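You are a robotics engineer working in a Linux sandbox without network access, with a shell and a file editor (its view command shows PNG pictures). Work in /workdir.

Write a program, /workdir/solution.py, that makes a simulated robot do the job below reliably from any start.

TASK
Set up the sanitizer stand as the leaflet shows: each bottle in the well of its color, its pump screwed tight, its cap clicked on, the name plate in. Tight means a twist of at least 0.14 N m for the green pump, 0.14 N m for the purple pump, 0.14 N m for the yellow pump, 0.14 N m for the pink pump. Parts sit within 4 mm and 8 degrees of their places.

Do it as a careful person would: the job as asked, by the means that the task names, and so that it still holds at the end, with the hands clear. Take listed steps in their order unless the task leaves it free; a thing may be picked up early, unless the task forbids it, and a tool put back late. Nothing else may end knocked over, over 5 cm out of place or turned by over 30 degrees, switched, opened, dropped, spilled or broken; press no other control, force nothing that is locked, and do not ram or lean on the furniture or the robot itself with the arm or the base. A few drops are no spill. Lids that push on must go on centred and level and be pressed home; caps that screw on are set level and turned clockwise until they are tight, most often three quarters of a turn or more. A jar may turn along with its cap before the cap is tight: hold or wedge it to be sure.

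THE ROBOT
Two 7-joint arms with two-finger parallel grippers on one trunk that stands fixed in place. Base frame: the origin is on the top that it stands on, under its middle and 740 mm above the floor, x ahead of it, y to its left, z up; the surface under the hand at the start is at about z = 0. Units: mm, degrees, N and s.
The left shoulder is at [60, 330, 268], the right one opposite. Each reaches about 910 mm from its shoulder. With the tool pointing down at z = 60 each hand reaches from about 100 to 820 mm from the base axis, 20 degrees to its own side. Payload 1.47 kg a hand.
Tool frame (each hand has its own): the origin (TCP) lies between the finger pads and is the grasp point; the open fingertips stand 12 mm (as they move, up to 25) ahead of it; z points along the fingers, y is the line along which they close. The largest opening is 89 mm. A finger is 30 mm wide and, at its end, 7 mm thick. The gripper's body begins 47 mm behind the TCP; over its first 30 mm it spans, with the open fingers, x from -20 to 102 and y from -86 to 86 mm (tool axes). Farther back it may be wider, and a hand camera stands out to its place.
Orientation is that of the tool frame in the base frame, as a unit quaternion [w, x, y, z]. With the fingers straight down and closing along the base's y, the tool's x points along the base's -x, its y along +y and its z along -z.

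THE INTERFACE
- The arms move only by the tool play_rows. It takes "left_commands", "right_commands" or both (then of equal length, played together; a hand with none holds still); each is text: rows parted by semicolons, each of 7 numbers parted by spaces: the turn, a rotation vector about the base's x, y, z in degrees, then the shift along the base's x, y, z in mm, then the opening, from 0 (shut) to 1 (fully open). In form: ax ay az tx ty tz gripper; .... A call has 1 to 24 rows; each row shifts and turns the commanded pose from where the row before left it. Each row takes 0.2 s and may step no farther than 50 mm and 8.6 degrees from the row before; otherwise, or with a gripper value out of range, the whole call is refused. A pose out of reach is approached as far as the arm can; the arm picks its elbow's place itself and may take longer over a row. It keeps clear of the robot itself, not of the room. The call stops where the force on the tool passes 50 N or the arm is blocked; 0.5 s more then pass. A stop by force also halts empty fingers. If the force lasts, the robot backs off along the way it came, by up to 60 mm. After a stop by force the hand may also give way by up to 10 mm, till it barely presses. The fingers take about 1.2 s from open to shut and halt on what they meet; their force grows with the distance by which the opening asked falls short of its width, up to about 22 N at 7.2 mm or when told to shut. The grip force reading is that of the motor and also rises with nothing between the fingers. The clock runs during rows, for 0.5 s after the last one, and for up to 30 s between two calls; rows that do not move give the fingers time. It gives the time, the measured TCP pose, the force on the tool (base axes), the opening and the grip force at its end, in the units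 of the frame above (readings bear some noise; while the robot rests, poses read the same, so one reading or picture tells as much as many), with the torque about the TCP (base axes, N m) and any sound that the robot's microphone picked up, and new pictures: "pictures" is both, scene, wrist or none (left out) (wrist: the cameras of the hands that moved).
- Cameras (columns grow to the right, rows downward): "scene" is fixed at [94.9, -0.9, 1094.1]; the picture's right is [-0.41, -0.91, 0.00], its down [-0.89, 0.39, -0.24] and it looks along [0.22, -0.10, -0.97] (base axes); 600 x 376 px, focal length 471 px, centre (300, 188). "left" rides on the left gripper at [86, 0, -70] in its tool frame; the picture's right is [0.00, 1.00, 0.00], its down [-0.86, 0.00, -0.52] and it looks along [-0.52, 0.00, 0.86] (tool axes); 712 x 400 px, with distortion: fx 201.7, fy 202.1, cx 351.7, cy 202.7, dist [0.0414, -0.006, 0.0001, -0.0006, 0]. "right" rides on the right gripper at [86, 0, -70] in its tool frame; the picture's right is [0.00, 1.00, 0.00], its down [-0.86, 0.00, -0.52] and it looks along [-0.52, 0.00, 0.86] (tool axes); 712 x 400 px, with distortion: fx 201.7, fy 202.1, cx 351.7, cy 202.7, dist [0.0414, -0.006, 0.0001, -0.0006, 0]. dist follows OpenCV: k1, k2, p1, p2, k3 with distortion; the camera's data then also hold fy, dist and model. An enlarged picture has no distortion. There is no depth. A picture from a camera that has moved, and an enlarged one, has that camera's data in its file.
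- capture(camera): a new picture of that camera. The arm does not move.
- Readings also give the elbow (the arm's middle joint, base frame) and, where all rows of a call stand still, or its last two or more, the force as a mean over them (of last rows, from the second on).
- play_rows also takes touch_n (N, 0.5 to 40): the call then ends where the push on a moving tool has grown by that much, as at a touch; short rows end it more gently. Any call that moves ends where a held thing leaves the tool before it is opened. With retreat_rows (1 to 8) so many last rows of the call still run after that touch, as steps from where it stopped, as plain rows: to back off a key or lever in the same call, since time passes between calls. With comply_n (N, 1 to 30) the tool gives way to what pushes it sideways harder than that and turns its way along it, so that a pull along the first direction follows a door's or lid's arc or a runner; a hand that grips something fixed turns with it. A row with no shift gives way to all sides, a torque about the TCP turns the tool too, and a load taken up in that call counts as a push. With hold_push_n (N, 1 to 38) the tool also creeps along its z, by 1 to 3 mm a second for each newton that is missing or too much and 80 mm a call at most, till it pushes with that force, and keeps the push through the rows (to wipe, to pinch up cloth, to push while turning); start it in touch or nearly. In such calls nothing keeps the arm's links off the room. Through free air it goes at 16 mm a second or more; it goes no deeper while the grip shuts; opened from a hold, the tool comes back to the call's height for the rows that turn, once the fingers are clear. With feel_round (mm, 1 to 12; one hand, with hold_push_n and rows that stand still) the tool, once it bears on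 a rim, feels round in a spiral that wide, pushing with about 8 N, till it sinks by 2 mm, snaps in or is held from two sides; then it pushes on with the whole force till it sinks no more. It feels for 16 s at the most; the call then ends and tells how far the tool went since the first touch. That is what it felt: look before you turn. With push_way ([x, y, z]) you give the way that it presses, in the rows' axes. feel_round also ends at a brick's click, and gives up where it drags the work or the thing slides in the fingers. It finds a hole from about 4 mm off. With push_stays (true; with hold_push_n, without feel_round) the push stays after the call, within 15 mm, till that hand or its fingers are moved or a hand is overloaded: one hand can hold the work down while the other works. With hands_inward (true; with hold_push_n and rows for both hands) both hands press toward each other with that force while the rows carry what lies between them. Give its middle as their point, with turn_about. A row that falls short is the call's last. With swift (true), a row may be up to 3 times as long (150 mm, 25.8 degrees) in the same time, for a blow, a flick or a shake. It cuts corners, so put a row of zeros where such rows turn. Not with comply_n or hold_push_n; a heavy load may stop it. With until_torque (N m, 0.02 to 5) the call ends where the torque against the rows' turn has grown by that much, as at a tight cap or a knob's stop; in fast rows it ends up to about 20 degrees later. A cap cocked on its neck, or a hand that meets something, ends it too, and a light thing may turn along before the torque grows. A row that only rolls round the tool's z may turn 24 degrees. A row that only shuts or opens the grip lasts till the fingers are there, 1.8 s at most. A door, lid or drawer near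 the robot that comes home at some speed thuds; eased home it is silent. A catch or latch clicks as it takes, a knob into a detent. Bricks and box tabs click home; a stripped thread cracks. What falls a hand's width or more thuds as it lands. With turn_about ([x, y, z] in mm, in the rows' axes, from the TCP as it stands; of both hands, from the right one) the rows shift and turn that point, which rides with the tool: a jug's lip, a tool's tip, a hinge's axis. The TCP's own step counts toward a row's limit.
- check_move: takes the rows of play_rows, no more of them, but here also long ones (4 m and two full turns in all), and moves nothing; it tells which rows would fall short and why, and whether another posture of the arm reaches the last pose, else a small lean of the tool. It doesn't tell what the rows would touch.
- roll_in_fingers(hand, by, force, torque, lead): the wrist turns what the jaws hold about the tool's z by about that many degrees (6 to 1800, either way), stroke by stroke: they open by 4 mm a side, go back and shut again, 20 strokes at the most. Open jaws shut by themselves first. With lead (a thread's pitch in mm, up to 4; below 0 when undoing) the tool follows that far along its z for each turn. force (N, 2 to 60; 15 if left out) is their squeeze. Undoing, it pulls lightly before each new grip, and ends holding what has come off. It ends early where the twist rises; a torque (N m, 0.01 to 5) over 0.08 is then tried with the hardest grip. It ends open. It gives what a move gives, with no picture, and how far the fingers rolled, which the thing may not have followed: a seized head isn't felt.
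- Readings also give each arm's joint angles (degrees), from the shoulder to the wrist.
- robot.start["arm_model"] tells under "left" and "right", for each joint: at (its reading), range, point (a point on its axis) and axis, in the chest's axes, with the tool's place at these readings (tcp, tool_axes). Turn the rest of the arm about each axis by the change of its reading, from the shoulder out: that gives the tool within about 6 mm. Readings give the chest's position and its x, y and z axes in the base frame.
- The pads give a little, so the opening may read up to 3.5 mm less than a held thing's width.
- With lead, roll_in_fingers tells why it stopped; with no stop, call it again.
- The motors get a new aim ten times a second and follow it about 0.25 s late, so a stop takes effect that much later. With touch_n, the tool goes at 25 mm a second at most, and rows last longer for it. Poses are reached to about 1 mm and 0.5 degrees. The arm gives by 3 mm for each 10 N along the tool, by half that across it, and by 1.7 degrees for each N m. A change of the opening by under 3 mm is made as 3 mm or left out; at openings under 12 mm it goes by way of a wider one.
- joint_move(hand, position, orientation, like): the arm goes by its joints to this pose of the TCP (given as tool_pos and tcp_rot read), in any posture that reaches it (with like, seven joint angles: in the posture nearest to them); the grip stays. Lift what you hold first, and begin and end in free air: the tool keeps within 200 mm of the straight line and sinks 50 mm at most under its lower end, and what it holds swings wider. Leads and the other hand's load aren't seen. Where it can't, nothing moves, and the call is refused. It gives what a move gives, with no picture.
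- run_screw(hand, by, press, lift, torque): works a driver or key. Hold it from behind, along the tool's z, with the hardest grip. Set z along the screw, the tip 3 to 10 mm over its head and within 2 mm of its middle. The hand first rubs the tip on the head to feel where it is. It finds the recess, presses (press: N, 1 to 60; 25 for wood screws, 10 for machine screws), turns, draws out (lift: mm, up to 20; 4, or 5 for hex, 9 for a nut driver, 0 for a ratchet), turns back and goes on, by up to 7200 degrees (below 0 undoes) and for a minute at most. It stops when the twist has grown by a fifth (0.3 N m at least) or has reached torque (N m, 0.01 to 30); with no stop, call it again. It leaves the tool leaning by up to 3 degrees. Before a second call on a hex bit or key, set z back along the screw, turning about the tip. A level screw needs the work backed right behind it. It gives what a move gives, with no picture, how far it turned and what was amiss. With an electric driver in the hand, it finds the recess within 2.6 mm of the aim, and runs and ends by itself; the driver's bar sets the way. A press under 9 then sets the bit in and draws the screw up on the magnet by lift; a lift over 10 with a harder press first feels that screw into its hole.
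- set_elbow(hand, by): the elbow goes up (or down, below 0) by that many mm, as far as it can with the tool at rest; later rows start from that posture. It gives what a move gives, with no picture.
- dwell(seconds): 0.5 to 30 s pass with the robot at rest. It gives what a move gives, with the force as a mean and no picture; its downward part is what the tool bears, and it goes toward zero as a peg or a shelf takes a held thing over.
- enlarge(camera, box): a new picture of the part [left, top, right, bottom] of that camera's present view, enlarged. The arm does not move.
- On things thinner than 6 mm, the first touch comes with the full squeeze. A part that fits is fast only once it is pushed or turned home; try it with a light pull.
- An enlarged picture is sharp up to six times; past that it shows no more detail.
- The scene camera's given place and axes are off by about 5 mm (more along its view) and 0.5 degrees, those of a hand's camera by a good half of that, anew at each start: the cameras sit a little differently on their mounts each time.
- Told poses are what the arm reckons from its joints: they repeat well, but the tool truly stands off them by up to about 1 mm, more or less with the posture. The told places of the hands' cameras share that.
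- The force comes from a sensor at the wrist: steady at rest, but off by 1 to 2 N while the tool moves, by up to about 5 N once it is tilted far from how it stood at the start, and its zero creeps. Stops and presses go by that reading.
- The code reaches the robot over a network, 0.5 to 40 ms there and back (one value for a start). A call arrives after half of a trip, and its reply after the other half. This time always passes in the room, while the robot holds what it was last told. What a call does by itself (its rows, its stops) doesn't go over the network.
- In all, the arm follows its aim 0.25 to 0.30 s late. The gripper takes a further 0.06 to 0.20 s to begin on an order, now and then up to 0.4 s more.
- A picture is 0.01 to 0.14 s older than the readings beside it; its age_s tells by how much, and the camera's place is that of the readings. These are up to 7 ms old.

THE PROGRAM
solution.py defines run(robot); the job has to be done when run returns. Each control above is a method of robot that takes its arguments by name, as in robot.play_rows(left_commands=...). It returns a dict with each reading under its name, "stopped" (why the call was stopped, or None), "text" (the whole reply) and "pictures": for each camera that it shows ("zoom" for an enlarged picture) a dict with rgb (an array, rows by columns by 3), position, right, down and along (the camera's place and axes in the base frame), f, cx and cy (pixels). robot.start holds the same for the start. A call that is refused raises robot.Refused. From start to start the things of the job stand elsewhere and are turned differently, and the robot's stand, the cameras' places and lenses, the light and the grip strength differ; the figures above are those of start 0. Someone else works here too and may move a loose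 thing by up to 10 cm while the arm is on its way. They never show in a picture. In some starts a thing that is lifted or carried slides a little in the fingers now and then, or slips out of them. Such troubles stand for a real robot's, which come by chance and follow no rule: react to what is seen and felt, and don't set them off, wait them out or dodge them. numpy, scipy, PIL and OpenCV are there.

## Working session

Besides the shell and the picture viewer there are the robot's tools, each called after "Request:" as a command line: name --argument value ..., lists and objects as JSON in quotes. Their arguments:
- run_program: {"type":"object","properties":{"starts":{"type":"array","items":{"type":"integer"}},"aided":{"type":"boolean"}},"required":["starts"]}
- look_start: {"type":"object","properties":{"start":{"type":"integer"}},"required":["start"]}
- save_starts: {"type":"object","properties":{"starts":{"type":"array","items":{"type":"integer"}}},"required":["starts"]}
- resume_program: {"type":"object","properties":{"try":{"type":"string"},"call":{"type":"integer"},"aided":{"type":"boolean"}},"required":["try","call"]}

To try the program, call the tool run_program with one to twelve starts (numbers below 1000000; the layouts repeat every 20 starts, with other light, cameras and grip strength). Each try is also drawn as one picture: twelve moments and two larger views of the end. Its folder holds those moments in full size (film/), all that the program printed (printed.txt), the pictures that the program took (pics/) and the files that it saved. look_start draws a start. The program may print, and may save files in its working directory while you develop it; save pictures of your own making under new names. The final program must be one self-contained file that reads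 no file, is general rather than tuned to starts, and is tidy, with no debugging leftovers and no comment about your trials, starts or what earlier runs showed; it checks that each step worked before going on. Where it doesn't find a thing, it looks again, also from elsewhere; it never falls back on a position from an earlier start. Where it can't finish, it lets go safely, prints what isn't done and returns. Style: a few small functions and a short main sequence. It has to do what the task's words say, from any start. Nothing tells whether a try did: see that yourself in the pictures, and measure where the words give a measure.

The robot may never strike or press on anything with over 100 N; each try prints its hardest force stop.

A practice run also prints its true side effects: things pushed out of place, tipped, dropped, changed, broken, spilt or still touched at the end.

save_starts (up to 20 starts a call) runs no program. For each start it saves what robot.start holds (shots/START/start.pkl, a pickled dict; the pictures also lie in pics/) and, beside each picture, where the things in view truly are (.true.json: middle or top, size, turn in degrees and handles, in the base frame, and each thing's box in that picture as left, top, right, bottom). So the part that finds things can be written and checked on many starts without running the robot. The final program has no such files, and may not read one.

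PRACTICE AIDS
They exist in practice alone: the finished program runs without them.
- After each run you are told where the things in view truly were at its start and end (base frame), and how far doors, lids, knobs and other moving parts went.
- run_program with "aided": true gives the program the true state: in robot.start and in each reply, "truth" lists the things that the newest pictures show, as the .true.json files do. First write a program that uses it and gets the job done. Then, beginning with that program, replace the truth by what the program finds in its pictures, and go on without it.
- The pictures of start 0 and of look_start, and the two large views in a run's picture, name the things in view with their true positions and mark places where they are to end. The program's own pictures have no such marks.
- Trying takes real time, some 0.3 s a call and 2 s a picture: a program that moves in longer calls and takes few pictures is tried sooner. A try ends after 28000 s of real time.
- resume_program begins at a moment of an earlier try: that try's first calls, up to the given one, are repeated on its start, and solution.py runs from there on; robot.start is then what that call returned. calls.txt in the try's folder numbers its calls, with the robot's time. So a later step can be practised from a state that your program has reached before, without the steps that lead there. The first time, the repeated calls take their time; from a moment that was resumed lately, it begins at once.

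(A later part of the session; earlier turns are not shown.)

```bash
cd /workdir && ls && wc -l src/*.py && cat src/a_geometry.py src/b_shapes.py src/c_arm.py
```

```text
DR
F
G
L
__pycache__
all.py
cal.py
dbg.py
dev.py
drop.py
dry.py
e1.py
e2.py
e3.py
e4.py
ed.py
fake.py
hd.py
log.txt
mont.py
mounts.pkl
off.py
pics
rect.py
runs
shots
solution.py
src
start0
v
viz.py
x1.py
x2.py
xlib.py
  123 src/a_geometry.py
  118 src/b_shapes.py
  148 src/c_arm.py
  236 src/d_vision.py
  211 src/d_world.py
  187 src/e_motion.py
  128 src/f_look.py
  151 src/g_grasp.py
  133 src/h_work.py
  206 src/i_job.py
 1641 total
"""Sets up the sanitizer stand: bottles into their wells, then pumps, dust caps and the name plate.

The hand cameras locate each thing by fitting a model of its shape to their pictures. Grasps and
arm moves are planned against these models, and each step is checked by touch and by sight.
Lengths are in mm, angles in degrees; a pose is a 4 x 4 matrix in the base frame.
"""
import itertools
from collections import Counter, namedtuple
from contextlib import suppress
from functools import lru_cache

import cv2
import numpy as np
from numpy.linalg import inv, norm
from scipy import ndimage
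from scipy.spatial.transform import Rotation

# ---------------------------------------------------------------- geometry

X, Y, Z = np.eye(3)


def unit(v):
    return v / np.maximum(norm(v, axis=-1, keepdims=True), 1e-9)


def shift(by):
    pose = np.eye(4)
    pose[:3, 3] = by
    return pose


def spin(rotation_vector):
    pose = np.eye(4)
    pose[:3, :3] = cv2.Rodrigues(np.radians(rotation_vector))[0]
    return pose


def frame(at, z, x=(1, 0.01, 0.02)):
    """The pose at a point with a given z axis, and its x axis as near to x as can be."""
    z = unit(np.asarray(z, float))
    y = unit(np.cross(z, x))
    pose = shift(at)
    pose[:3, :3] = np.column_stack([np.cross(y, z), y, z])
    return pose


def heading(azimuth, elevation=0.0):
    a, e = np.radians([azimuth, elevation])
    return np.array([np.cos(a) * np.cos(e), np.sin(a) * np.cos(e), np.sin(e)])


def placed(pose, points):
    """Points carried by a pose, or by each of many poses."""
    return np.asarray(points) @ np.swapaxes(pose[..., :3, :3], -1, -2) + pose[..., None, :3, 3]


def placed_balls(pose, balls):
    centres = placed(pose, balls[:, :3])
    return np.concatenate([centres, np.broadcast_to(balls[:, 3:], centres.shape[:-1] + (1,))], -1)


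def difference(a, b):
    """The turn and the shift, in base axes, that lead from pose a to pose b."""
    turn = Rotation.from_matrix(b[..., :3, :3] @ np.swapaxes(a[..., :3, :3], -1, -2))
    return np.concatenate([turn.as_rotvec(degrees=True), b[..., :3, 3] - a[..., :3, 3]], -1)


def moved(pose, change):
    """A pose turned about its own origin and shifted: the converse of difference."""
    result = spin(change[:3]) @ pose
    result[:3, 3] = pose[:3, 3] + change[3:]
    return result


def angle(a, b):
    return np.degrees(np.arccos(np.clip(np.sum(unit(a) * unit(b), -1), -1, 1)))


def rod(a, b, radius):
    """Balls (x, y, z, radius) that fill a round rod."""
    count = int(np.ceil(norm(np.subtract(a, b)) / max(radius, 6))) + 1
    return np.column_stack([np.linspace(a, b, count), np.full(count, radius)])


def ring(z, radius, flat_x=0.0, flat_y=0.0):
    """A level circle, or a rectangle with round corners."""
    ways = np.array([heading(a) for a in np.arange(5.625, 360, 11.25)])
    return ways * radius + np.sign(ways) * [flat_x, flat_y, 0] + z * Z


WAYS = np.array([heading(a, e) for a in range(0, 360, 15) for e in (-45, 0, 45)] + [Z, -Z])
WAYS = WAYS.astype(np.float32)


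class Piece:
    """A convex solid. Its tint tells how its outline shows in a picture, if it is to be fitted."""

    def __init__(self, corners, tint=None, faces=WAYS, skin=0):
        self.corners, self.tint, self.faces = np.vstack(corners).astype(float), tint, faces
        self.low, self.high = self.corners.min(0), self.corners.max(0)
        self.reach = (self.corners @ WAYS.T).max(0).astype(np.float32) + skin
        self.face_reach = (self.corners @ faces.T).max(0)

    def distance(self, points):
        return (WAYS @ points.astype(np.float32).T - self.reach[:, None]).max(0)

    def entry(self, eye, points, margin=0.0):
        """At what share of the way from the eye to each point the sight line enters, or inf."""
        rate = self.faces @ (points - eye).T + 1e-9
        share = (self.face_reach + margin - self.faces @ eye)[:, None] / rate
        enter = np.where(rate < 0, share, 0).max(0)
        return np.where(enter < np.where(rate > 0, share, np.inf).min(0), enter, np.inf)


def block(x, y, z, tint=None):
    return Piece(list(itertools.product(x, y, z)), tint, np.array([X, Y, Z, -X, -Y, -Z]))


def drum(bottom, top, radius, tint=None, skin=0):
    return Piece([ring(bottom, radius), ring(top, radius)], tint, np.vstack([WAYS[1:-2:3], Z, -Z]), skin)


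# ---------------------------------------------------------------- the things

SHOULDER = np.array([60, 330, 268])
COLOURS = ("green", "purple", "yellow", "pink")
WELLS = dict(zip(COLOURS, (-96.0, -32.0, 32.0, 96.0)))
DECK, WELL_TOP, WELL_HALF = 16.0, 42.0, 27.4
SLOT_Y, SLOT_TOP = -50.0, 28.0
BOTTLE_TOP, CAP_TOP, PLATE_TOP = 106.0, 36.0, 40.0
MIDDLES = {"bottle": 50.0, "pump": 0.0, "cap": 18.0, "plate": 20.0, "stand": WELL_TOP}
SEATS = {"pump": 101.0, "cap": 110.5}
UPSIDE_DOWN = {"cap": frame(CAP_TOP * Z, -Z, X), "plate": frame(PLATE_TOP * Z, -Z, X)}
TUBE_END, COLLAR_HALF, PUMP_TOP, THREAD = -85.0, 9.0, 38.0, 9.0


@lru_cache(maxsize=None)
def shape(kind, colour):
    """The pieces of a thing in its own frame. A pump's origin is its collar, all others' the foot."""
    if kind == "bottle":
        body = [ring(0, 2, 17, 17), ring(2, 4.5, 17, 17), ring(79.7, 4.5, 17, 17), ring(88, 11, 7, 7), ring(91, 12)]
        return [Piece(body, colour), drum(91, BOTTLE_TOP - 1, 10.7, colour)]
    if kind == "pump":
        return [drum(-COLLAR_HALF, COLLAR_HALF, 16, colour), drum(COLLAR_HALF, 18, 12.3, "white"),
                drum(18, 27, 4.2), drum(27, PUMP_TOP, 7.5, "white"),
                drum(-21, -COLLAR_HALF, 5.5), drum(TUBE_END + 5, -21, 0.1, "line", skin=2),
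                drum(TUBE_END, TUBE_END + 5, 2.1, "white")]
    if kind == "cap":
        return [drum(0, CAP_TOP - 1, 15.1, colour)]
    if kind == "plate":
        return [block((-60, 60), (-2, 2), (0, PLATE_TOP), colour)]
    if kind == "stand":
        wells = [block((x - WELL_HALF, x + WELL_HALF), (-WELL_HALF, WELL_HALF), (DECK, WELL_TOP), tint)
                 for tint, x in WELLS.items()]
        return wells + [block((-130, 130), (-62, 40), (0, DECK)),
                        block((-65, 65), (SLOT_Y - 6.5, SLOT_Y + 6.5), (DECK, SLOT_TOP))]
    if kind == "tray":
        return ([block((-135, 135), (-160, 160), (0, 4), "grey")]
                + [block((s * 131, s * 135), (-160, 160), (0, 10), "grey") for s in (-1, 1)]
                + [block((-135, 135), (s * 156, s * 160), (0, 10), "grey") for s in (-1, 1)])
    if kind == "rack":
        return (shape("tray", None) + [block((-122, 122), (15, 55), (82, 88), "white")]
                + [block((s * 118, s * 122), (15, 55), (4, 82)) for s in (-1, 1)])
    if kind == "leaflet":
        return [block((-210, 210), (0, 326), (-400, 0))]
    if kind == "fingers":
        pad = np.vstack([ring(y, 2, 13, 18) for y in (44.4, 51.2)])[:, [0, 2, 1]] + [0.7, 0, -9.2]
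        return [Piece([pad * [1, side, 1]], "dark") for side in (-1, 1)]
    if kind == "wall":
        return [block((-2000, 2000), (-2000, 2000), (-500, 0))]
    if kind == "mast":
        return [drum(0, 75, 48), block((-112, 75), (-28, 28), (75, 116))]
    return [drum(0, 170, 78)]


MARKS = {"bottle": [drum(BOTTLE_TOP - 0.1, BOTTLE_TOP, 8.8, "dark")]
                   + [block(*[(-14.1, 14.1), (s * 21.9, s * 22)][::order], (30.5, 75), "grey")
                      for s in (-1, 1) for order in (-1, 1)],
         "stand": [block((-61.8, 61.8), (SLOT_Y - 3.6, SLOT_Y + 3.6), (SLOT_TOP - 0.1, SLOT_TOP), "dark")]}
BALLS = {"bottle": rod(22 * Z, 84 * Z, 22), "cap": rod(15 * Z, 21 * Z, 15),
         "pump": np.vstack([rod(-83 * Z, -12 * Z, 2), rod(0 * Z, 0 * Z, 15), rod(18 * Z, 31 * Z, 7)]),
         "plate": np.vstack([rod((-58, 0, z), (58, 0, z), 2) for z in (2, 38)])}


class Thing:
    def __init__(self, kind, colour=None, pose=np.eye(4)):
        self.kind, self.colour = self.key = kind, colour
        self.pieces = shape(kind, colour)
        low, high = np.transpose([(piece.low, piece.high) for piece in self.pieces], (1, 0, 2))
        self.low, self.high = low.min(0), high.max(0)
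        self.own_bounds = np.column_stack([(low + high) / 2, norm(high - low, axis=1) / 2])
        self.place(pose)

    def place(self, pose):
        self.pose, self.inverse, self.bounds = pose, inv(pose), placed_balls(pose, self.own_bounds)
        self.middle = placed(pose, MIDDLES.get(self.kind, 0) * Z)[0]

    def __str__(self):
        return f"{self.colour} {self.kind}" if self.colour else self.kind

    def at(self, pose):
        return Thing(self.kind, self.colour, pose)

    def distance(self, twin):
        marks = BALLS.get(self.kind, self.own_bounds)[:, :3]
        return norm(placed(self.pose - twin.pose, marks), axis=1).max() + angle(self.pose[:3, 2], twin.pose[:3, 2]) / 4

    def outskirts(self, margin=8):
        return placed(self.pose, list(itertools.product(*zip(self.low - margin, self.high + margin))))


# The space round each arm's foot that the robot keeps its hands out of.
PILLARS = [Thing("pillar", pose=shift(SHOULDER * (1, side, 0))) for side in (-1, 1)]


def clearance(things, balls, enough=40.0):
    """For each set of balls, the least distance to any of the things."""
    flat = balls.reshape(-1, 4)
    reach = flat[:, 3] + enough
    for thing in things:
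        local = placed(thing.inverse, flat[:, :3])
        rows = np.flatnonzero(box_distance(thing, local) < reach)
        for piece in thing.pieces if len(rows) else ():
            near = rows[box_distance(piece, local[rows]) < reach[rows]]
            reach[near] = np.minimum(reach[near], piece.distance(local[near]))
    return (reach - flat[:, 3]).reshape(balls.shape[:-1]).min(-1)


def box_distance(solid, points):
    x, y, z = np.maximum(solid.low - points, points - solid.high).T
    return np.maximum(np.maximum(x, y), z)


def ball_gap(a, b):
    """The least distance between two sets of balls."""
    p, q = a[..., :3], b[..., :3]
    square = (p ** 2).sum(-1)[..., None] + (q ** 2).sum(-1)[..., None, :] - 2 * p @ np.swapaxes(q, -1, -2)
    return (np.sqrt(np.abs(square)) - a[..., 3:] - b[..., None, :, 3]).min((-1, -2))


# ---------------------------------------------------------------- the robot's shape and joints

OPEN = 88.8
CAMERA = frame((86, 0, -70), (-0.517, 0, 0.856), Y)
MAST = rod((0, 0, 110), (-200, 0, 900), 26)
# The links of the right arm, stretched upward: (joint, from, to, radius), from the shoulder.
LINKS = [(0, (0, 0, -230), (0, 0, 0), 48), (0, (0, 0, 0), (0, 90, 0), 52),
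         (1, (0, 95, 0), (0, 95, 115), 46), (1, (0, 95, 115), (0, 0, 115), 48),
         (1, (0, 0, 115), (0, 0, 210), 50), (2, (0, 0, 210), (52, 0, 293), 50),
         (3, (52, 0, 293), (52, -90, 293), 48), (3, (52, -90, 293), (-25, -85, 370), 44),
         (3, (-25, -85, 370), (-25, 0, 370), 46), (3, (-25, 0, 370), (-25, 0, 500), 46),
         (4, (-25, 0, 490), (-25, -60, 560), 40), (4, (-25, -60, 560), (-25, -55, 635), 42),
         (5, (-25, -55, 635), (-25, 40, 635), 44), (5, (-25, 40, 635), (-101, 0, 635), 44),
         (5, (-101, 0, 635), (-101, 0, 715), 43)]


def fingertip(gap):
    """How far the fingertips stand ahead of the TCP: they swing on links of 55 mm."""
    return np.sqrt(55 ** 2 - (gap / 2 - 8.5) ** 2) - 29.7


@lru_cache(maxsize=None)
def hand_balls(gap):
    tip, y = fingertip(gap), gap / 2
    knuckle = (0, y + 42 - 0.08 * gap, tip - 72 - 0.1 * gap)
    half = [rod((x, y + 3.5, tip - 3.5), (x, y + 3.5, tip - 36), 3.5) for x in (-12, 12)]
    half += [rod((-6, y + 3.5, tip - 3.5), (6, y + 3.5, tip - 3.5), 3.5),
             rod((0, y + 7, tip - 14), (0, y + 7, tip - 38), 7),
             rod((-8, y + 11, tip - 46), (8, y + 11, tip - 46), 7),
             rod((0, y + 17, tip - 54), knuckle, 8), rod(knuckle, (0, 45, -85), 8),
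             rod((0, 0, -85), (0, 27, -85), 27), rod((0, 0, -125), (0, 16, -125), 36),
             rod((-44, 10, -92), (-44, 10, -110), 14), rod((0, 42, -165), (0, 42, -165), 12)]
    half += [rod((x, 5, -57), (x, 42, -57), 10) for x in (-11, 11)]
    half = np.vstack(half)
    return np.vstack([half, half * [1, -1, 1, 1], rod((40, 0, -122), (80, 0, -92), 8),
                      rod((93, 0, -81), (93, 0, -81), 20)])


class Arm:
    """One arm: its kinematics, its last readings and what it holds."""

    def __init__(self, name, start):
        model = start["arm_model"][name]
        self.name, self.side = name, 1 if name == "left" else -1
        self.zero, self.limits = np.array(model["at"]), np.array(model["range"]).T
        self.axes = unit(np.array(model["axis"]))
        self.points = np.array(model["point"]) + start["chest position"]
        self.flange = frame(np.add(model["tcp"], start["chest position"]),
                            model["tool_axes"][2], model["tool_axes"][0])
        upright, mirror = self.links(np.zeros((1, 7)))[0], [1, -self.side, 1, 1]
        self.link_balls = [(joint, placed_balls(inv(upright[joint]) @ shift(self.points[0]),
                                                rod(a, b, radius) * mirror))
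                           for joint, a, b, radius in LINKS]
        self.held, self.hold, self.width, self.parked = None, None, None, False
        self.gains, self.mount = grey_gains(start["pictures"][name]["rgb"]), np.eye(4)
        self.read(start)

    def read(self, reply):
        self.pose = shift(reply[self.name + "_tool_pos"])
        self.pose[:3, :3] = Rotation.from_quat(np.roll(reply[self.name + "_tcp_rot"], -1)).as_matrix()
        self.joints = np.array(reply[self.name + "_joint angles"])
        self.gap = reply[self.name + "_finger_gap"]
        self.force, self.torque = (np.array(reply[self.name + name]) for name in ("_ft_force", "_ft_torque"))
        if self.held:
            self.held.place(self.pose @ self.hold)

    def links(self, joints):
        """For each posture, how each link has moved since the start."""
        turn = np.radians(joints - self.zero)[..., None, None]
        cross = np.cross(np.eye(3), self.axes[:, None])
        steps = np.tile(np.eye(4), (len(joints), 7, 1, 1))
        steps[..., :3, :3] += np.sin(turn) * cross + (1 - np.cos(turn)) * (cross @ cross)
        steps[..., :3, 3] = self.points - np.einsum("njab,jb->nja", steps[..., :3, :3], self.points)
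        for joint in range(1, 7):
            steps[:, joint] = steps[:, joint - 1] @ steps[:, joint]
        return steps

    def jacobian(self, joints):
        """Tool poses, their turn and shift (in 5 mm) for a degree of each joint, and the same
        for the elbow's height."""
        links = self.links(joints)
        tool = links[:, 6] @ self.flange
        axes = np.einsum("njab,jb->nja", links[..., :3, :3], self.axes)
        points = np.einsum("njab,jb->nja", links[..., :3, :3], self.points) + links[..., :3, 3]
        sweep = np.radians(np.cross(axes, tool[:, None, :3, 3] - points)) / 5
        rise = np.radians(np.cross(axes, points[:, 3:4] - points))[..., 2] * (np.arange(7) < 3)
        return tool, np.swapaxes(np.concatenate([axes, sweep], -1), 1, 2), points[:, 3, 2], rise

    def follow(self, joints, poses):
        """The postures in which rows bring the tool to the poses, and how freely it can move on."""
        for _ in range(2):
            tool, jacobian, _, _ = self.jacobian(joints)
            error = difference(tool, poses) / [1, 1, 1, 5, 5, 5]
            joints = joints + np.clip(least_motion(jacobian, error), -40, 40)
        to_limit = np.minimum(joints - self.limits[0], self.limits[1] - joints).min(1)
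        stiffness = np.trace(inv(jacobian @ np.swapaxes(jacobian, 1, 2) + 1e-6 * np.eye(6)), 0, 1, 2)
        ease = np.minimum(to_limit - 7, 150 / np.sqrt(stiffness) - 18)
        return joints, np.where(norm(error, axis=1) < 6, ease, -1)

    def lift_elbow(self, joints, rise, steps=10):
        """The postures that raising the elbow passes, and whether it ends where it should."""
        tool, _, height, _ = self.jacobian(joints)
        goal, passed, sure = height + rise, [], np.ones(len(joints), bool)
        for _ in range(steps):
            now, jacobian, height, slope = self.jacobian(joints)
            slope = slope - least_motion(jacobian, np.einsum("nij,nj->ni", jacobian, slope))
            steep = norm(slope, axis=1)
            sure &= steep > 0.15
            joints = (joints + unit(slope) * np.clip((goal - height) / (steep + 1e-6), -8, 8)[:, None]
                      + least_motion(jacobian, difference(now, tool) / [1, 1, 1, 5, 5, 5]))
            passed.append(joints)
        return passed, (rise == 0) | sure & (np.abs(goal - height) < 2)

    def balls(self, joints, loaded=True):
        """For each posture, the balls of the upper arm, of the forearm and of the hand with its load."""
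        links = self.links(joints)
        upper, fore = (np.concatenate([placed_balls(links[:, joint], balls)
                                       for joint, balls in self.link_balls if joint in part], 1)
                       for part in ((0, 1), (2, 3, 4, 5)))
        hand = hand_balls(round(self.gap))
        if self.held and loaded:
            hand = np.vstack([hand, placed_balls(self.hold, BALLS[self.held.kind])])
        return upper, fore, placed_balls(links[:, 6] @ self.flange, hand)

    def coordinates(self, poses):
        """Poses as distance, azimuth and height from the shoulder, the tool's lean and its roll."""
        x, y, z = (poses[:, :3, 3] - self.points[0]).T
        lean = unit(np.cross(-Z, poses[:, :3, 2])) * angle(-Z, poses[:, :3, 2])[:, None]
        side = Rotation.from_rotvec(-lean, degrees=True).apply(poses[:, :3, 0].copy())
        return np.column_stack([np.hypot(x, y), np.degrees(np.arctan2(y, x)), z, lean[:, :2],
                                np.degrees(np.arctan2(side[:, 1], side[:, 0]))])

    def poses(self, coordinates):
        """The converse of coordinates."""
        distance, azimuth, z, lean_x, lean_y, roll = coordinates.T
        turn = (Rotation.from_rotvec(np.column_stack([lean_x, lean_y, 0 * z]), degrees=True)
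                * Rotation.from_rotvec(roll[:, None] * Z, degrees=True))
        poses, azimuth = np.tile(np.eye(4), (len(z), 1, 1)), np.radians(azimuth)
        poses[:, :3, :3] = turn.as_matrix() * [1, -1, -1]
        poses[:, :3, 3] = np.column_stack([distance * np.cos(azimuth), distance * np.sin(azimuth), z])
        return shift(self.points[0]) @ poses


def least_motion(jacobian, change):
    square = jacobian @ np.swapaxes(jacobian, 1, 2) + 1e-4 * np.eye(6)
    return (np.linalg.solve(square, change[..., None]) * jacobian).sum(1)
```

```bash
cd /workdir && cat src/e_motion.py src/g_grasp.py
```

```text
# ---------------------------------------------------------------- moving

ELBOW_PLAY, CRUISE = 4.5, 270.0
Plan = namedtuple("Plan", "cost choice knots rises postures tightness")


class Setback(Exception):
    """A step that did not work and may be tried again."""


def grips(gap, width):
    return max(0.4, width - 4.5) < gap < width + 4


class Mover:
    """Moves the arms so that they keep clear of each other and of all that the world holds."""

    def __init__(self, robot, world):
        self.robot, self.world = robot, world
        self.arms = [Arm(name, robot.start) for name in ("left", "right")]
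        self.opening = {arm: 1.0 for arm in self.arms}
        self.rng = np.random.default_rng(0)

    def other(self, arm):
        return self.arms[arm is self.arms[0]]

    def call(self, control, **arguments):
        try:
            reply = getattr(self.robot, control)(**arguments)
        except self.robot.Refused as refusal:
            raise Setback(f"{control} was refused: {refusal}") from None
        for arm in self.arms:
            arm.read(reply)
            if arm.held and not grips(arm.gap, arm.width):
                self.world.lose(arm.held)
                arm.held = None
        return reply

    def room(self, arm, joints, with_hand=True):
        """For each posture, how far the arm is from coming too near to anything."""
        other = self.other(arm)
        robot = np.vstack([MAST] + [b[0] for b in other.balls(other.joints[None])])
        robot = robot[robot[:, 3] > 6]
        upper, fore, hand = arm.balls(joints)
        things = self.world.obstacles(arm.held, other.held) + list(self.world.lost.values())
        links, bulk = np.concatenate([upper[:, 5:], fore], 1), hand[:, hand[0, :, 3] > 6]
        gaps = [clearance(things, links, 70) - 12, ball_gap(links, robot) - 25, ball_gap(bulk, robot) - 25,
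                ball_gap(bulk, upper) - 24, ball_gap(fore[:, -12:], upper) - 10,
                ball_gap(bulk, fore[:, :-13]) - 5]
        if with_hand:
            gaps += [clearance(things, hand, 70) - 15, clearance(PILLARS, hand, 70)]
        return np.min(gaps, 0)

    def propose(self, arm, goals, daring):
        """Ways to the goals: four knots each, and how far the elbow rises at each knot."""
        count, here = len(goals), arm.coordinates(arm.pose[None])
        way = arm.coordinates(goals) - here
        way[:, 5] = way[:, 5] % 360 - 360 * (np.arange(count) % 2)
        bold = daring * self.rng.uniform(0, 1, (count, 1, 1))
        shares = np.abs([[0], [0], [1], [1]] - np.sqrt(bold) * self.rng.uniform(0, [[0], [0.5], [0.5], [0]], (count, 4, 1)))
        knots = here + way[:, None] * shares
        knots[:, 1:3, 2] = np.maximum(knots[:, 1:3, 2], CRUISE - SHOULDER[2])
        detour = self.rng.normal(0, [90, 35, 60, 20, 20, 30], (count, 2, 6))
        detour[:, :, 2] = np.abs(detour[:, :1, 2]) * 1.5
        knots[:, 1:3] += bold * detour
        rises = self.rng.choice([-110, -60, -30, -12, 12, 30, 60, 110], (count, 4))
        return knots, rises * (self.rng.uniform(0, 1, (count, 4)) < 0.55 * np.sqrt(daring))

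    def rehearse(self, arm, knots, rises):
        """The postures along each way, and the least freedom to move that they leave."""
        joints, ease, passed = np.tile(arm.joints, (len(knots), 1)), np.full(len(knots), 40.0), []
        slack = max(0, 1 - arm.follow(joints[:1], arm.pose[None])[1][0])
        steps = int(np.abs(np.diff(knots, axis=1) / [40, 7, 40, 12, 12, 16]).max()) + 1
        for knot in range(4):
            some = np.flatnonzero(rises[:, knot] * (ease > 0))
            if len(some):
                stages, sure = arm.lift_elbow(joints[some], rises[some, knot])
                ease[some[~sure]] = -1
                for stage in stages[1::2]:
                    joints[some] = stage
                    passed.append(joints.copy())
            for point in np.linspace(knots[:, knot], knots[:, min(knot + 1, 3)], steps + 1 if knot < 3 else 1):
                live = np.flatnonzero(ease > 0)
                if len(live):
                    joints[live], now = arm.follow(joints[live], arm.poses(point[live]))
                    ease[live] = np.minimum(ease[live], now + slack)
                passed.append(joints.copy())
        return np.stack(passed, 1), ease

    def room_to_work(self, arm, joints, paths):
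        """The least room that the arm has as it follows each path of tool poses."""
        room, joints = np.full(len(joints), 40.0), joints.copy()
        for step in range(paths.shape[1]):
            live = np.flatnonzero(room > 0)
            if len(live):
                joints[live], ease = arm.follow(joints[live], paths[live, step])
                room[live] = np.min([room[live], ease, self.room(arm, joints[live], step == 0)], 0)
        return room

    def drafts(self, arm, paths, costs, daring, choices=None):
        """Plans that end well, the best first. What they would meet on their way is still open."""
        choices = choices or range(len(paths))
        choices = np.repeat(choices, 2 * (max(1, 200 // len(choices)) if daring else 1))
        knots, rises = self.propose(arm, paths[choices, 0], daring)
        passed, ease = self.rehearse(arm, knots, rises)
        live = np.flatnonzero(ease > 0)
        rooms = self.room_to_work(arm, passed[live, -1], paths[choices[live]])
        effort = (rises != 0).sum(1) / 4 + norm(np.diff(passed, axis=1), axis=2).sum(1) / 200
        plans = [Plan(costs[choices[i]] + effort[i] + 30 / (room + 2) + 10 / (ease[i] + 2), choices[i],
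                      knots[i], rises[i], passed[i], 30 / (room + 2)) for i, room in zip(live, rooms) if room > 0]
        return sorted(plans, key=lambda plan: plan.cost)

    def plan(self, arm, paths, costs=0.0, efforts=(0, 0.3, 1, 0.5, 1, 1.4)):
        """The best way to the beginning of one of the paths, such that the arm can follow it."""
        paths, costs, best, promising = np.asarray(paths), np.zeros(len(paths)) + costs, None, set()
        for turn, daring in enumerate(efforts if len(paths) else ()):
            drafts = self.drafts(arm, paths, costs, daring, turn > 2 and sorted(promising))[:40]
            promising.update(plan.choice for plan in drafts[:15])
            for plan in drafts:
                if best and plan.cost > best.cost:
                    break
                room = self.room(arm, np.vstack([arm.joints, plan.postures]))
                spare = (room - np.minimum(0, np.maximum.accumulate(room) - 1)).min()
                if spare > 0 and not (best and plan.cost + 4 / (spare + 2) > best.cost):
                    best = plan._replace(cost=plan.cost + 4 / (spare + 2))
                    if spare > 15:
                        break
            if best and best.tightness < 2 + 3 * daring and costs[best.choice] < costs.min() + 1 + 3 * daring:
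                break
        return best

    def travel(self, arm, paths, costs=0.0, plan=None):
        """Takes the tool to the beginning of the best of the paths, and tells which that is."""
        arm.parked = False
        for _ in range(5):
            plan = plan or self.plan(arm, paths, costs)
            if plan and self.carry_out(arm, plan):
                return plan.choice
            plan = None
        raise Setback(f"the {arm.name} arm has no free way")

    def carry_out(self, arm, plan):
        """Plays a plan for as long as the arm goes as rehearsed, and tells whether it did."""
        way = []
        for knot, rise in enumerate(plan.rises):
            if rise and not (self.sweep(arm, way) and self.lift_elbow(arm, rise)):
                return False
            way = way * (not rise) + list(arm.poses(np.linspace(plan.knots[knot], plan.knots[min(knot + 1, 3)], 150)))
        return self.sweep(arm, way)

    def lift_elbow(self, arm, rise):
        expected = arm.lift_elbow(arm.joints[None], np.array([rise]))[0][-1]
        self.call("set_elbow", hand=arm.name, by=float(rise + np.sign(rise) * ELBOW_PLAY))
        return np.abs(arm.joints - expected).max() < 6

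    def sweep(self, arm, way):
        """Plays a closely spaced way of tool poses in the longest rows that are allowed. Tells if it arrived."""
        poses = [arm.pose]
        for pose, following in zip(way, way[1:]):
            step = inv(poses[-1]) @ following
            if norm(step[:3, 3]) > 40 or np.trace(step) < 2 + 2 * np.cos(np.radians(8.4)):
                poses.append(pose)
        steps = [difference(a, b) for a, b in zip(poses, poses[1:] + way[-1:])]
        if norm(steps) > 1 and (stopped := self.play(arm, steps)["stopped"]):
            raise Setback(stopped)
        return not way or norm(difference(arm.pose, way[-1])) < 4

    def play(self, arm, steps, **options):
        for done in range(0, len(steps), 24):
            rows = [" ".join(f"{v:.3f}" for v in (*step, self.opening[arm])) for step in steps[done:done + 24]]
            reply = self.call("play_rows", **{arm.name + "_commands": "; ".join(rows)}, **options)
            if reply["stopped"]:
                break
        return reply

    def glide(self, arm, pose, pace=25.0, **options):
        """Moves the tool straight to a pose, by pace mm a row. Tells whether it stopped short."""
        change = difference(arm.pose, pose)
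        count = int(max(norm(change[:3]) / 7, norm(change[3:]) / pace)) + 1
        stopped = norm(change) > 1 and self.play(arm, [change / count] * count, **options)["stopped"]
        return stopped or norm(difference(arm.pose, pose)) > 4

    def grip(self, arm, gap):
        self.opening[arm] = min(gap / OPEN, 1)
        self.play(arm, np.zeros((2, 6)))


# ---------------------------------------------------------------- planning grasps

Grasp = namedtuple("Grasp", "tool width cost margin", defaults=[1.5])
Way = namedtuple("Way", "cost grasp path")
PLAY, MAKESHIFT = 10.0, 5.0


def pinch(point, width, depth, tilt, cost=0.0, yaw=0.0):
    """A grasp from a part's top, tilted about the closing line, with the point so deep between the pads."""
    return Grasp(frame(point, -Z, heading(yaw)) @ spin(tilt * Y) @ shift((depth - fingertip(width)) * Z), width, cost)


def turned(grasp, pose, **changes):
    return grasp._replace(tool=pose @ grasp.tool, **changes)


def body_grasps(width, tilts, holds):
    return [pinch(z * Z, width, depth, tilt, cost) for tilt in tilts for z, depth, cost in holds]


ASLANT = [side * tilt for tilt in (30, 45, 65, 90, 115, 135, 150) for side in (-1, 1)]
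GRASPS = {
    "bottle": body_grasps(44, range(-120, 121, 20), [(68, 18, 0), (66, 8, 1.5)])
              + [pinch((93 + heading(abs(tilt)) @ (7, 15.5, 0)) * Z, 22, 7, tilt, MAKESHIFT, yaw)
                 for tilt in (0, 20, -20, 40, -40, 60, -60, 90, -90) for yaw in (0, 45)],
    "pump": body_grasps(32, range(-150, 151, 15), [(0, 9, 0), (0, 5, 1.5)]) + body_grasps(16, ASLANT, [(39, 6, MAKESHIFT)])
            + body_grasps(4, ASLANT, [(-42, 6, MAKESHIFT), (-62, 6, MAKESHIFT), (-82, 5, 6), (-50, 3.5, 8)]),
    "cap": body_grasps(31, range(-180, 180, 15), [(22, 11, 0), (28, 7, 1.5), (17, 3, 1.5)])
           + [turned(pinch(0 * Z, 36, 6, tilt, MAKESHIFT, yaw), frame(18 * Z, X, Y))
              for tilt in (-30, 0, 30) for yaw in (0, 180)],
    "plate": [pinch((x, 0, 33), 4, 7, tilt, abs(x) / 15) for x in range(-44, 45, 22) for tilt in (-20, 0, 20)]
             + [turned(pinch(0 * Z, 40, 1.7, 0, 2 - abs(x) / 22, yaw), frame((x, 0, 20), Y, X), margin=-1)
                for x in (-44, -22, 22, 44) for yaw in (0, 180)]}
TURNS = {kind: np.array([spin(turn * Z) for turn in range(0, 360, step)])
         for kind, step in (("bottle", 90), ("pump", 15), ("cap", 15), ("plate", 180))}
HOSTS = {"bottle": ["stand"], "pump": ["bottle", "stand", "rack"], "cap": ["pump"], "plate": ["stand"]}
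# How a part may be put down, the best way first.
RESTS = {"bottle": [np.eye(4), frame((-48, 0, 22), X, Z)], "pump": [frame((20, 0, 16), X, Z)],
         "cap": [np.eye(4), frame((-18, 0, 15.5), X, Z), UPSIDE_DOWN["cap"]], "plate": [np.eye(4), frame(2 * Z, X, Y)]}
# Ways to take a part from its place: up, sideways and up again.
EXITS = [(20, 0, 50), (20, 0, 105), (20, 0, 160)] + [
    (up, side * sideways, 140 - up) for sideways in (40, 90) for up in (40, 10) for side in (-1, 1)]


def hosts_of(thing, others):
    """The things that an upright part is stuck in or on."""
    load = placed_balls(thing.pose, BALLS[thing.kind])
    return [other for other in others
            if other.kind in HOSTS[thing.kind] and thing.pose[2, 2] > 0.9 and clearance([other], load) < -2.5]


def exit_paths(tools, exit):
    """For each tool pose, the poses that lead to it from free air, always in the plane of the pads."""
    sideways = unit(np.cross(Z, tools[:, :3, 1]))
    up = np.cross(tools[:, :3, 1], sideways)
    paths = np.repeat(tools[:, None], 4, 1)
    paths[:, 2::-1, :3, 3] += np.cumsum(np.stack([up, sideways, up], 1) * np.array(exit)[:, None], 1)
    return paths


def along(paths, spacing):
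    legs = zip(paths.swapaxes(0, 1), paths.swapaxes(0, 1)[1:])
    return np.concatenate([np.linspace(a, b, int(np.ceil(norm(a[0] - b[0]) / spacing)), False) for a, b in legs])


def path_room(thing, grasp, paths, others, hosts):
    """For each path, the least room that the open hand and the part in it have. The part may go on
    touching what it touches now."""
    tools, hand = along(paths, 11), hand_balls(grasp.width + PLAY)
    room = clearance(others + PILLARS, placed_balls(tools, hand), 20)
    load = placed_balls(along(paths, 3) @ inv(grasp.tool), BALLS[thing.kind])
    load_room = clearance([other for other in others if other not in hosts], load, 20)
    load_room = load_room[:-2].min(0) - np.clip(load_room[-1], -3, 0)
    beside = clearance([thing.at(np.eye(4))], placed_balls(grasp.tool @ inv(paths[:, -1]) @ tools, hand), 2)
    beside = beside.min(0) - np.minimum(beside[-1], 0) * (grasp.margin < 0)
    in_the_open = clearance(others, np.hstack([placed_balls(tools[0], hand), load[0]])) > 16
    return np.where(in_the_open & (beside > grasp.margin - 1), np.minimum(room.min(0), 3 * load_room + 3), -np.inf)


def find_ways(world, thing, poses, grasps, costs=itertools.repeat(0)):
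    """The ways in which a hand could take a part from one of the poses, or leave it there."""
    others, found = world.obstacles(thing), []
    hosts = hosts_of(thing.at(poses[0]), others)
    costs = np.repeat([cost for cost, _ in zip(costs, poses)], len(TURNS[thing.kind]))
    poses = np.concatenate([pose @ TURNS[thing.kind] for pose in poses])
    for grasp in grasps:
        tools = poses @ grasp.tool
        slant, lean = angle(tools[:, :3, 2], -Z), np.abs(tools[:, 2, 1])
        left = np.flatnonzero((slant < 95) & (lean < 0.8))
        room = np.full(len(tools), -np.inf)
        room[left] = clearance(others + PILLARS, placed_balls(tools[left], hand_balls(grasp.width + PLAY)), 20)
        for rank, exit in enumerate(EXITS[:3] if hosts else EXITS):
            if len(left := np.flatnonzero(room > grasp.margin)):
                paths = exit_paths(tools[left], exit)
                for i, path, free in zip(left, paths, path_room(thing, grasp, paths, others, hosts)):
                    if free > grasp.margin:
                        cost = 20 / (min(free, room[i]) + 3) + (slant[i] / 50) ** 2 + 10 * lean[i] ** 2 + rank / 8
                        found.append(Way(cost + costs[i] + grasp.cost, grasp, path))
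                    if free >= min(room[i], 6):
                        room[i] = -np.inf
    return sorted(found, key=lambda way: way.cost)


def ways_to_take(world, thing):
    pose = thing.pose
    if thing.kind in ("pump", "cap"):
        pose = frame(pose[:3, 3], pose[:3, 2], Z if abs(pose[2, 2]) < 0.98 else X)
    return find_ways(world, thing, [pose], GRASPS[thing.kind])


def split(ways):
    return np.reshape([way.path for way in ways], (-1, 4, 4, 4)), np.array([way.cost for way in ways])


def grasps_in(ways):
    return list({id(way.grasp): way.grasp for way in ways}.values())


def ways_to_goal(world, thing, grasps):
    leans = (0, 3, 6, 9) if thing.kind == "plate" else (0,)
    poses = [world.goal(thing) @ shift((6 + THREAD * (thing.kind == "pump")) * Z) @ spin(lean * X) @ shift(-6 * Z) for lean in leans]
    return find_ways(world, thing, poses, grasps, [lean / 6 for lean in leans])


def ways_to_offer(world, thing, grasps):
    """Ways to hold a part out to the other hand."""
    side = np.copysign(1, thing.middle[1] - world.stand.middle[1])
    return find_ways(world, thing, [frame((380, world.stand.middle[1] + 230 * side, 180), Z - side * Y, X)], grasps)


def ways_aside(world, thing, grasps):
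    """Ways to put a part down where there is the most room round it. If it lies, then with its
    top away from the nearer shoulder, as that is how it can be taken best."""
    spots = BENCH[60:110:5, ::5].reshape(-1, 3)
    spots = spots[spots[:, 1] < world.high[1] - 120]
    room = clearance(world.obstacles(thing, world.room[0], *world.trays), np.insert(spots + 15 * Z, 3, 0, 1)[:, None], 140)
    for tray, reach in zip(world.trays, (1, -1)):
        outside = (np.abs(placed(tray.inverse, spots)) - tray.high)[:, :2].max(1)
        room = np.minimum(room, 3 * np.maximum(outside, reach * outside))
    room -= np.abs(spots[:, 1] - world.stand.middle[1]) / 20 + np.abs(spots[:, 0] - 370) / 5
    poses, costs = [], []
    for _ in range(4):
        spot = spots[room.argmax()]
        outward = frame(spot + world.floor(spot) * Z, Z, spot - SHOULDER * (1, np.copysign(1, spot[1]), 0))
        for (rank, rest), yaw in itertools.product(enumerate(RESTS[thing.kind]), range(-90, 91, 30)):
            poses.append(outward @ spin(yaw * Z) @ rest)
            costs.append(5 * rank + (yaw / 50) ** 2 - room.max() / 15)
        room[norm(spots - spot, axis=1) < 100] = -np.inf
    return find_ways(world, thing, poses, grasps, costs)
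```

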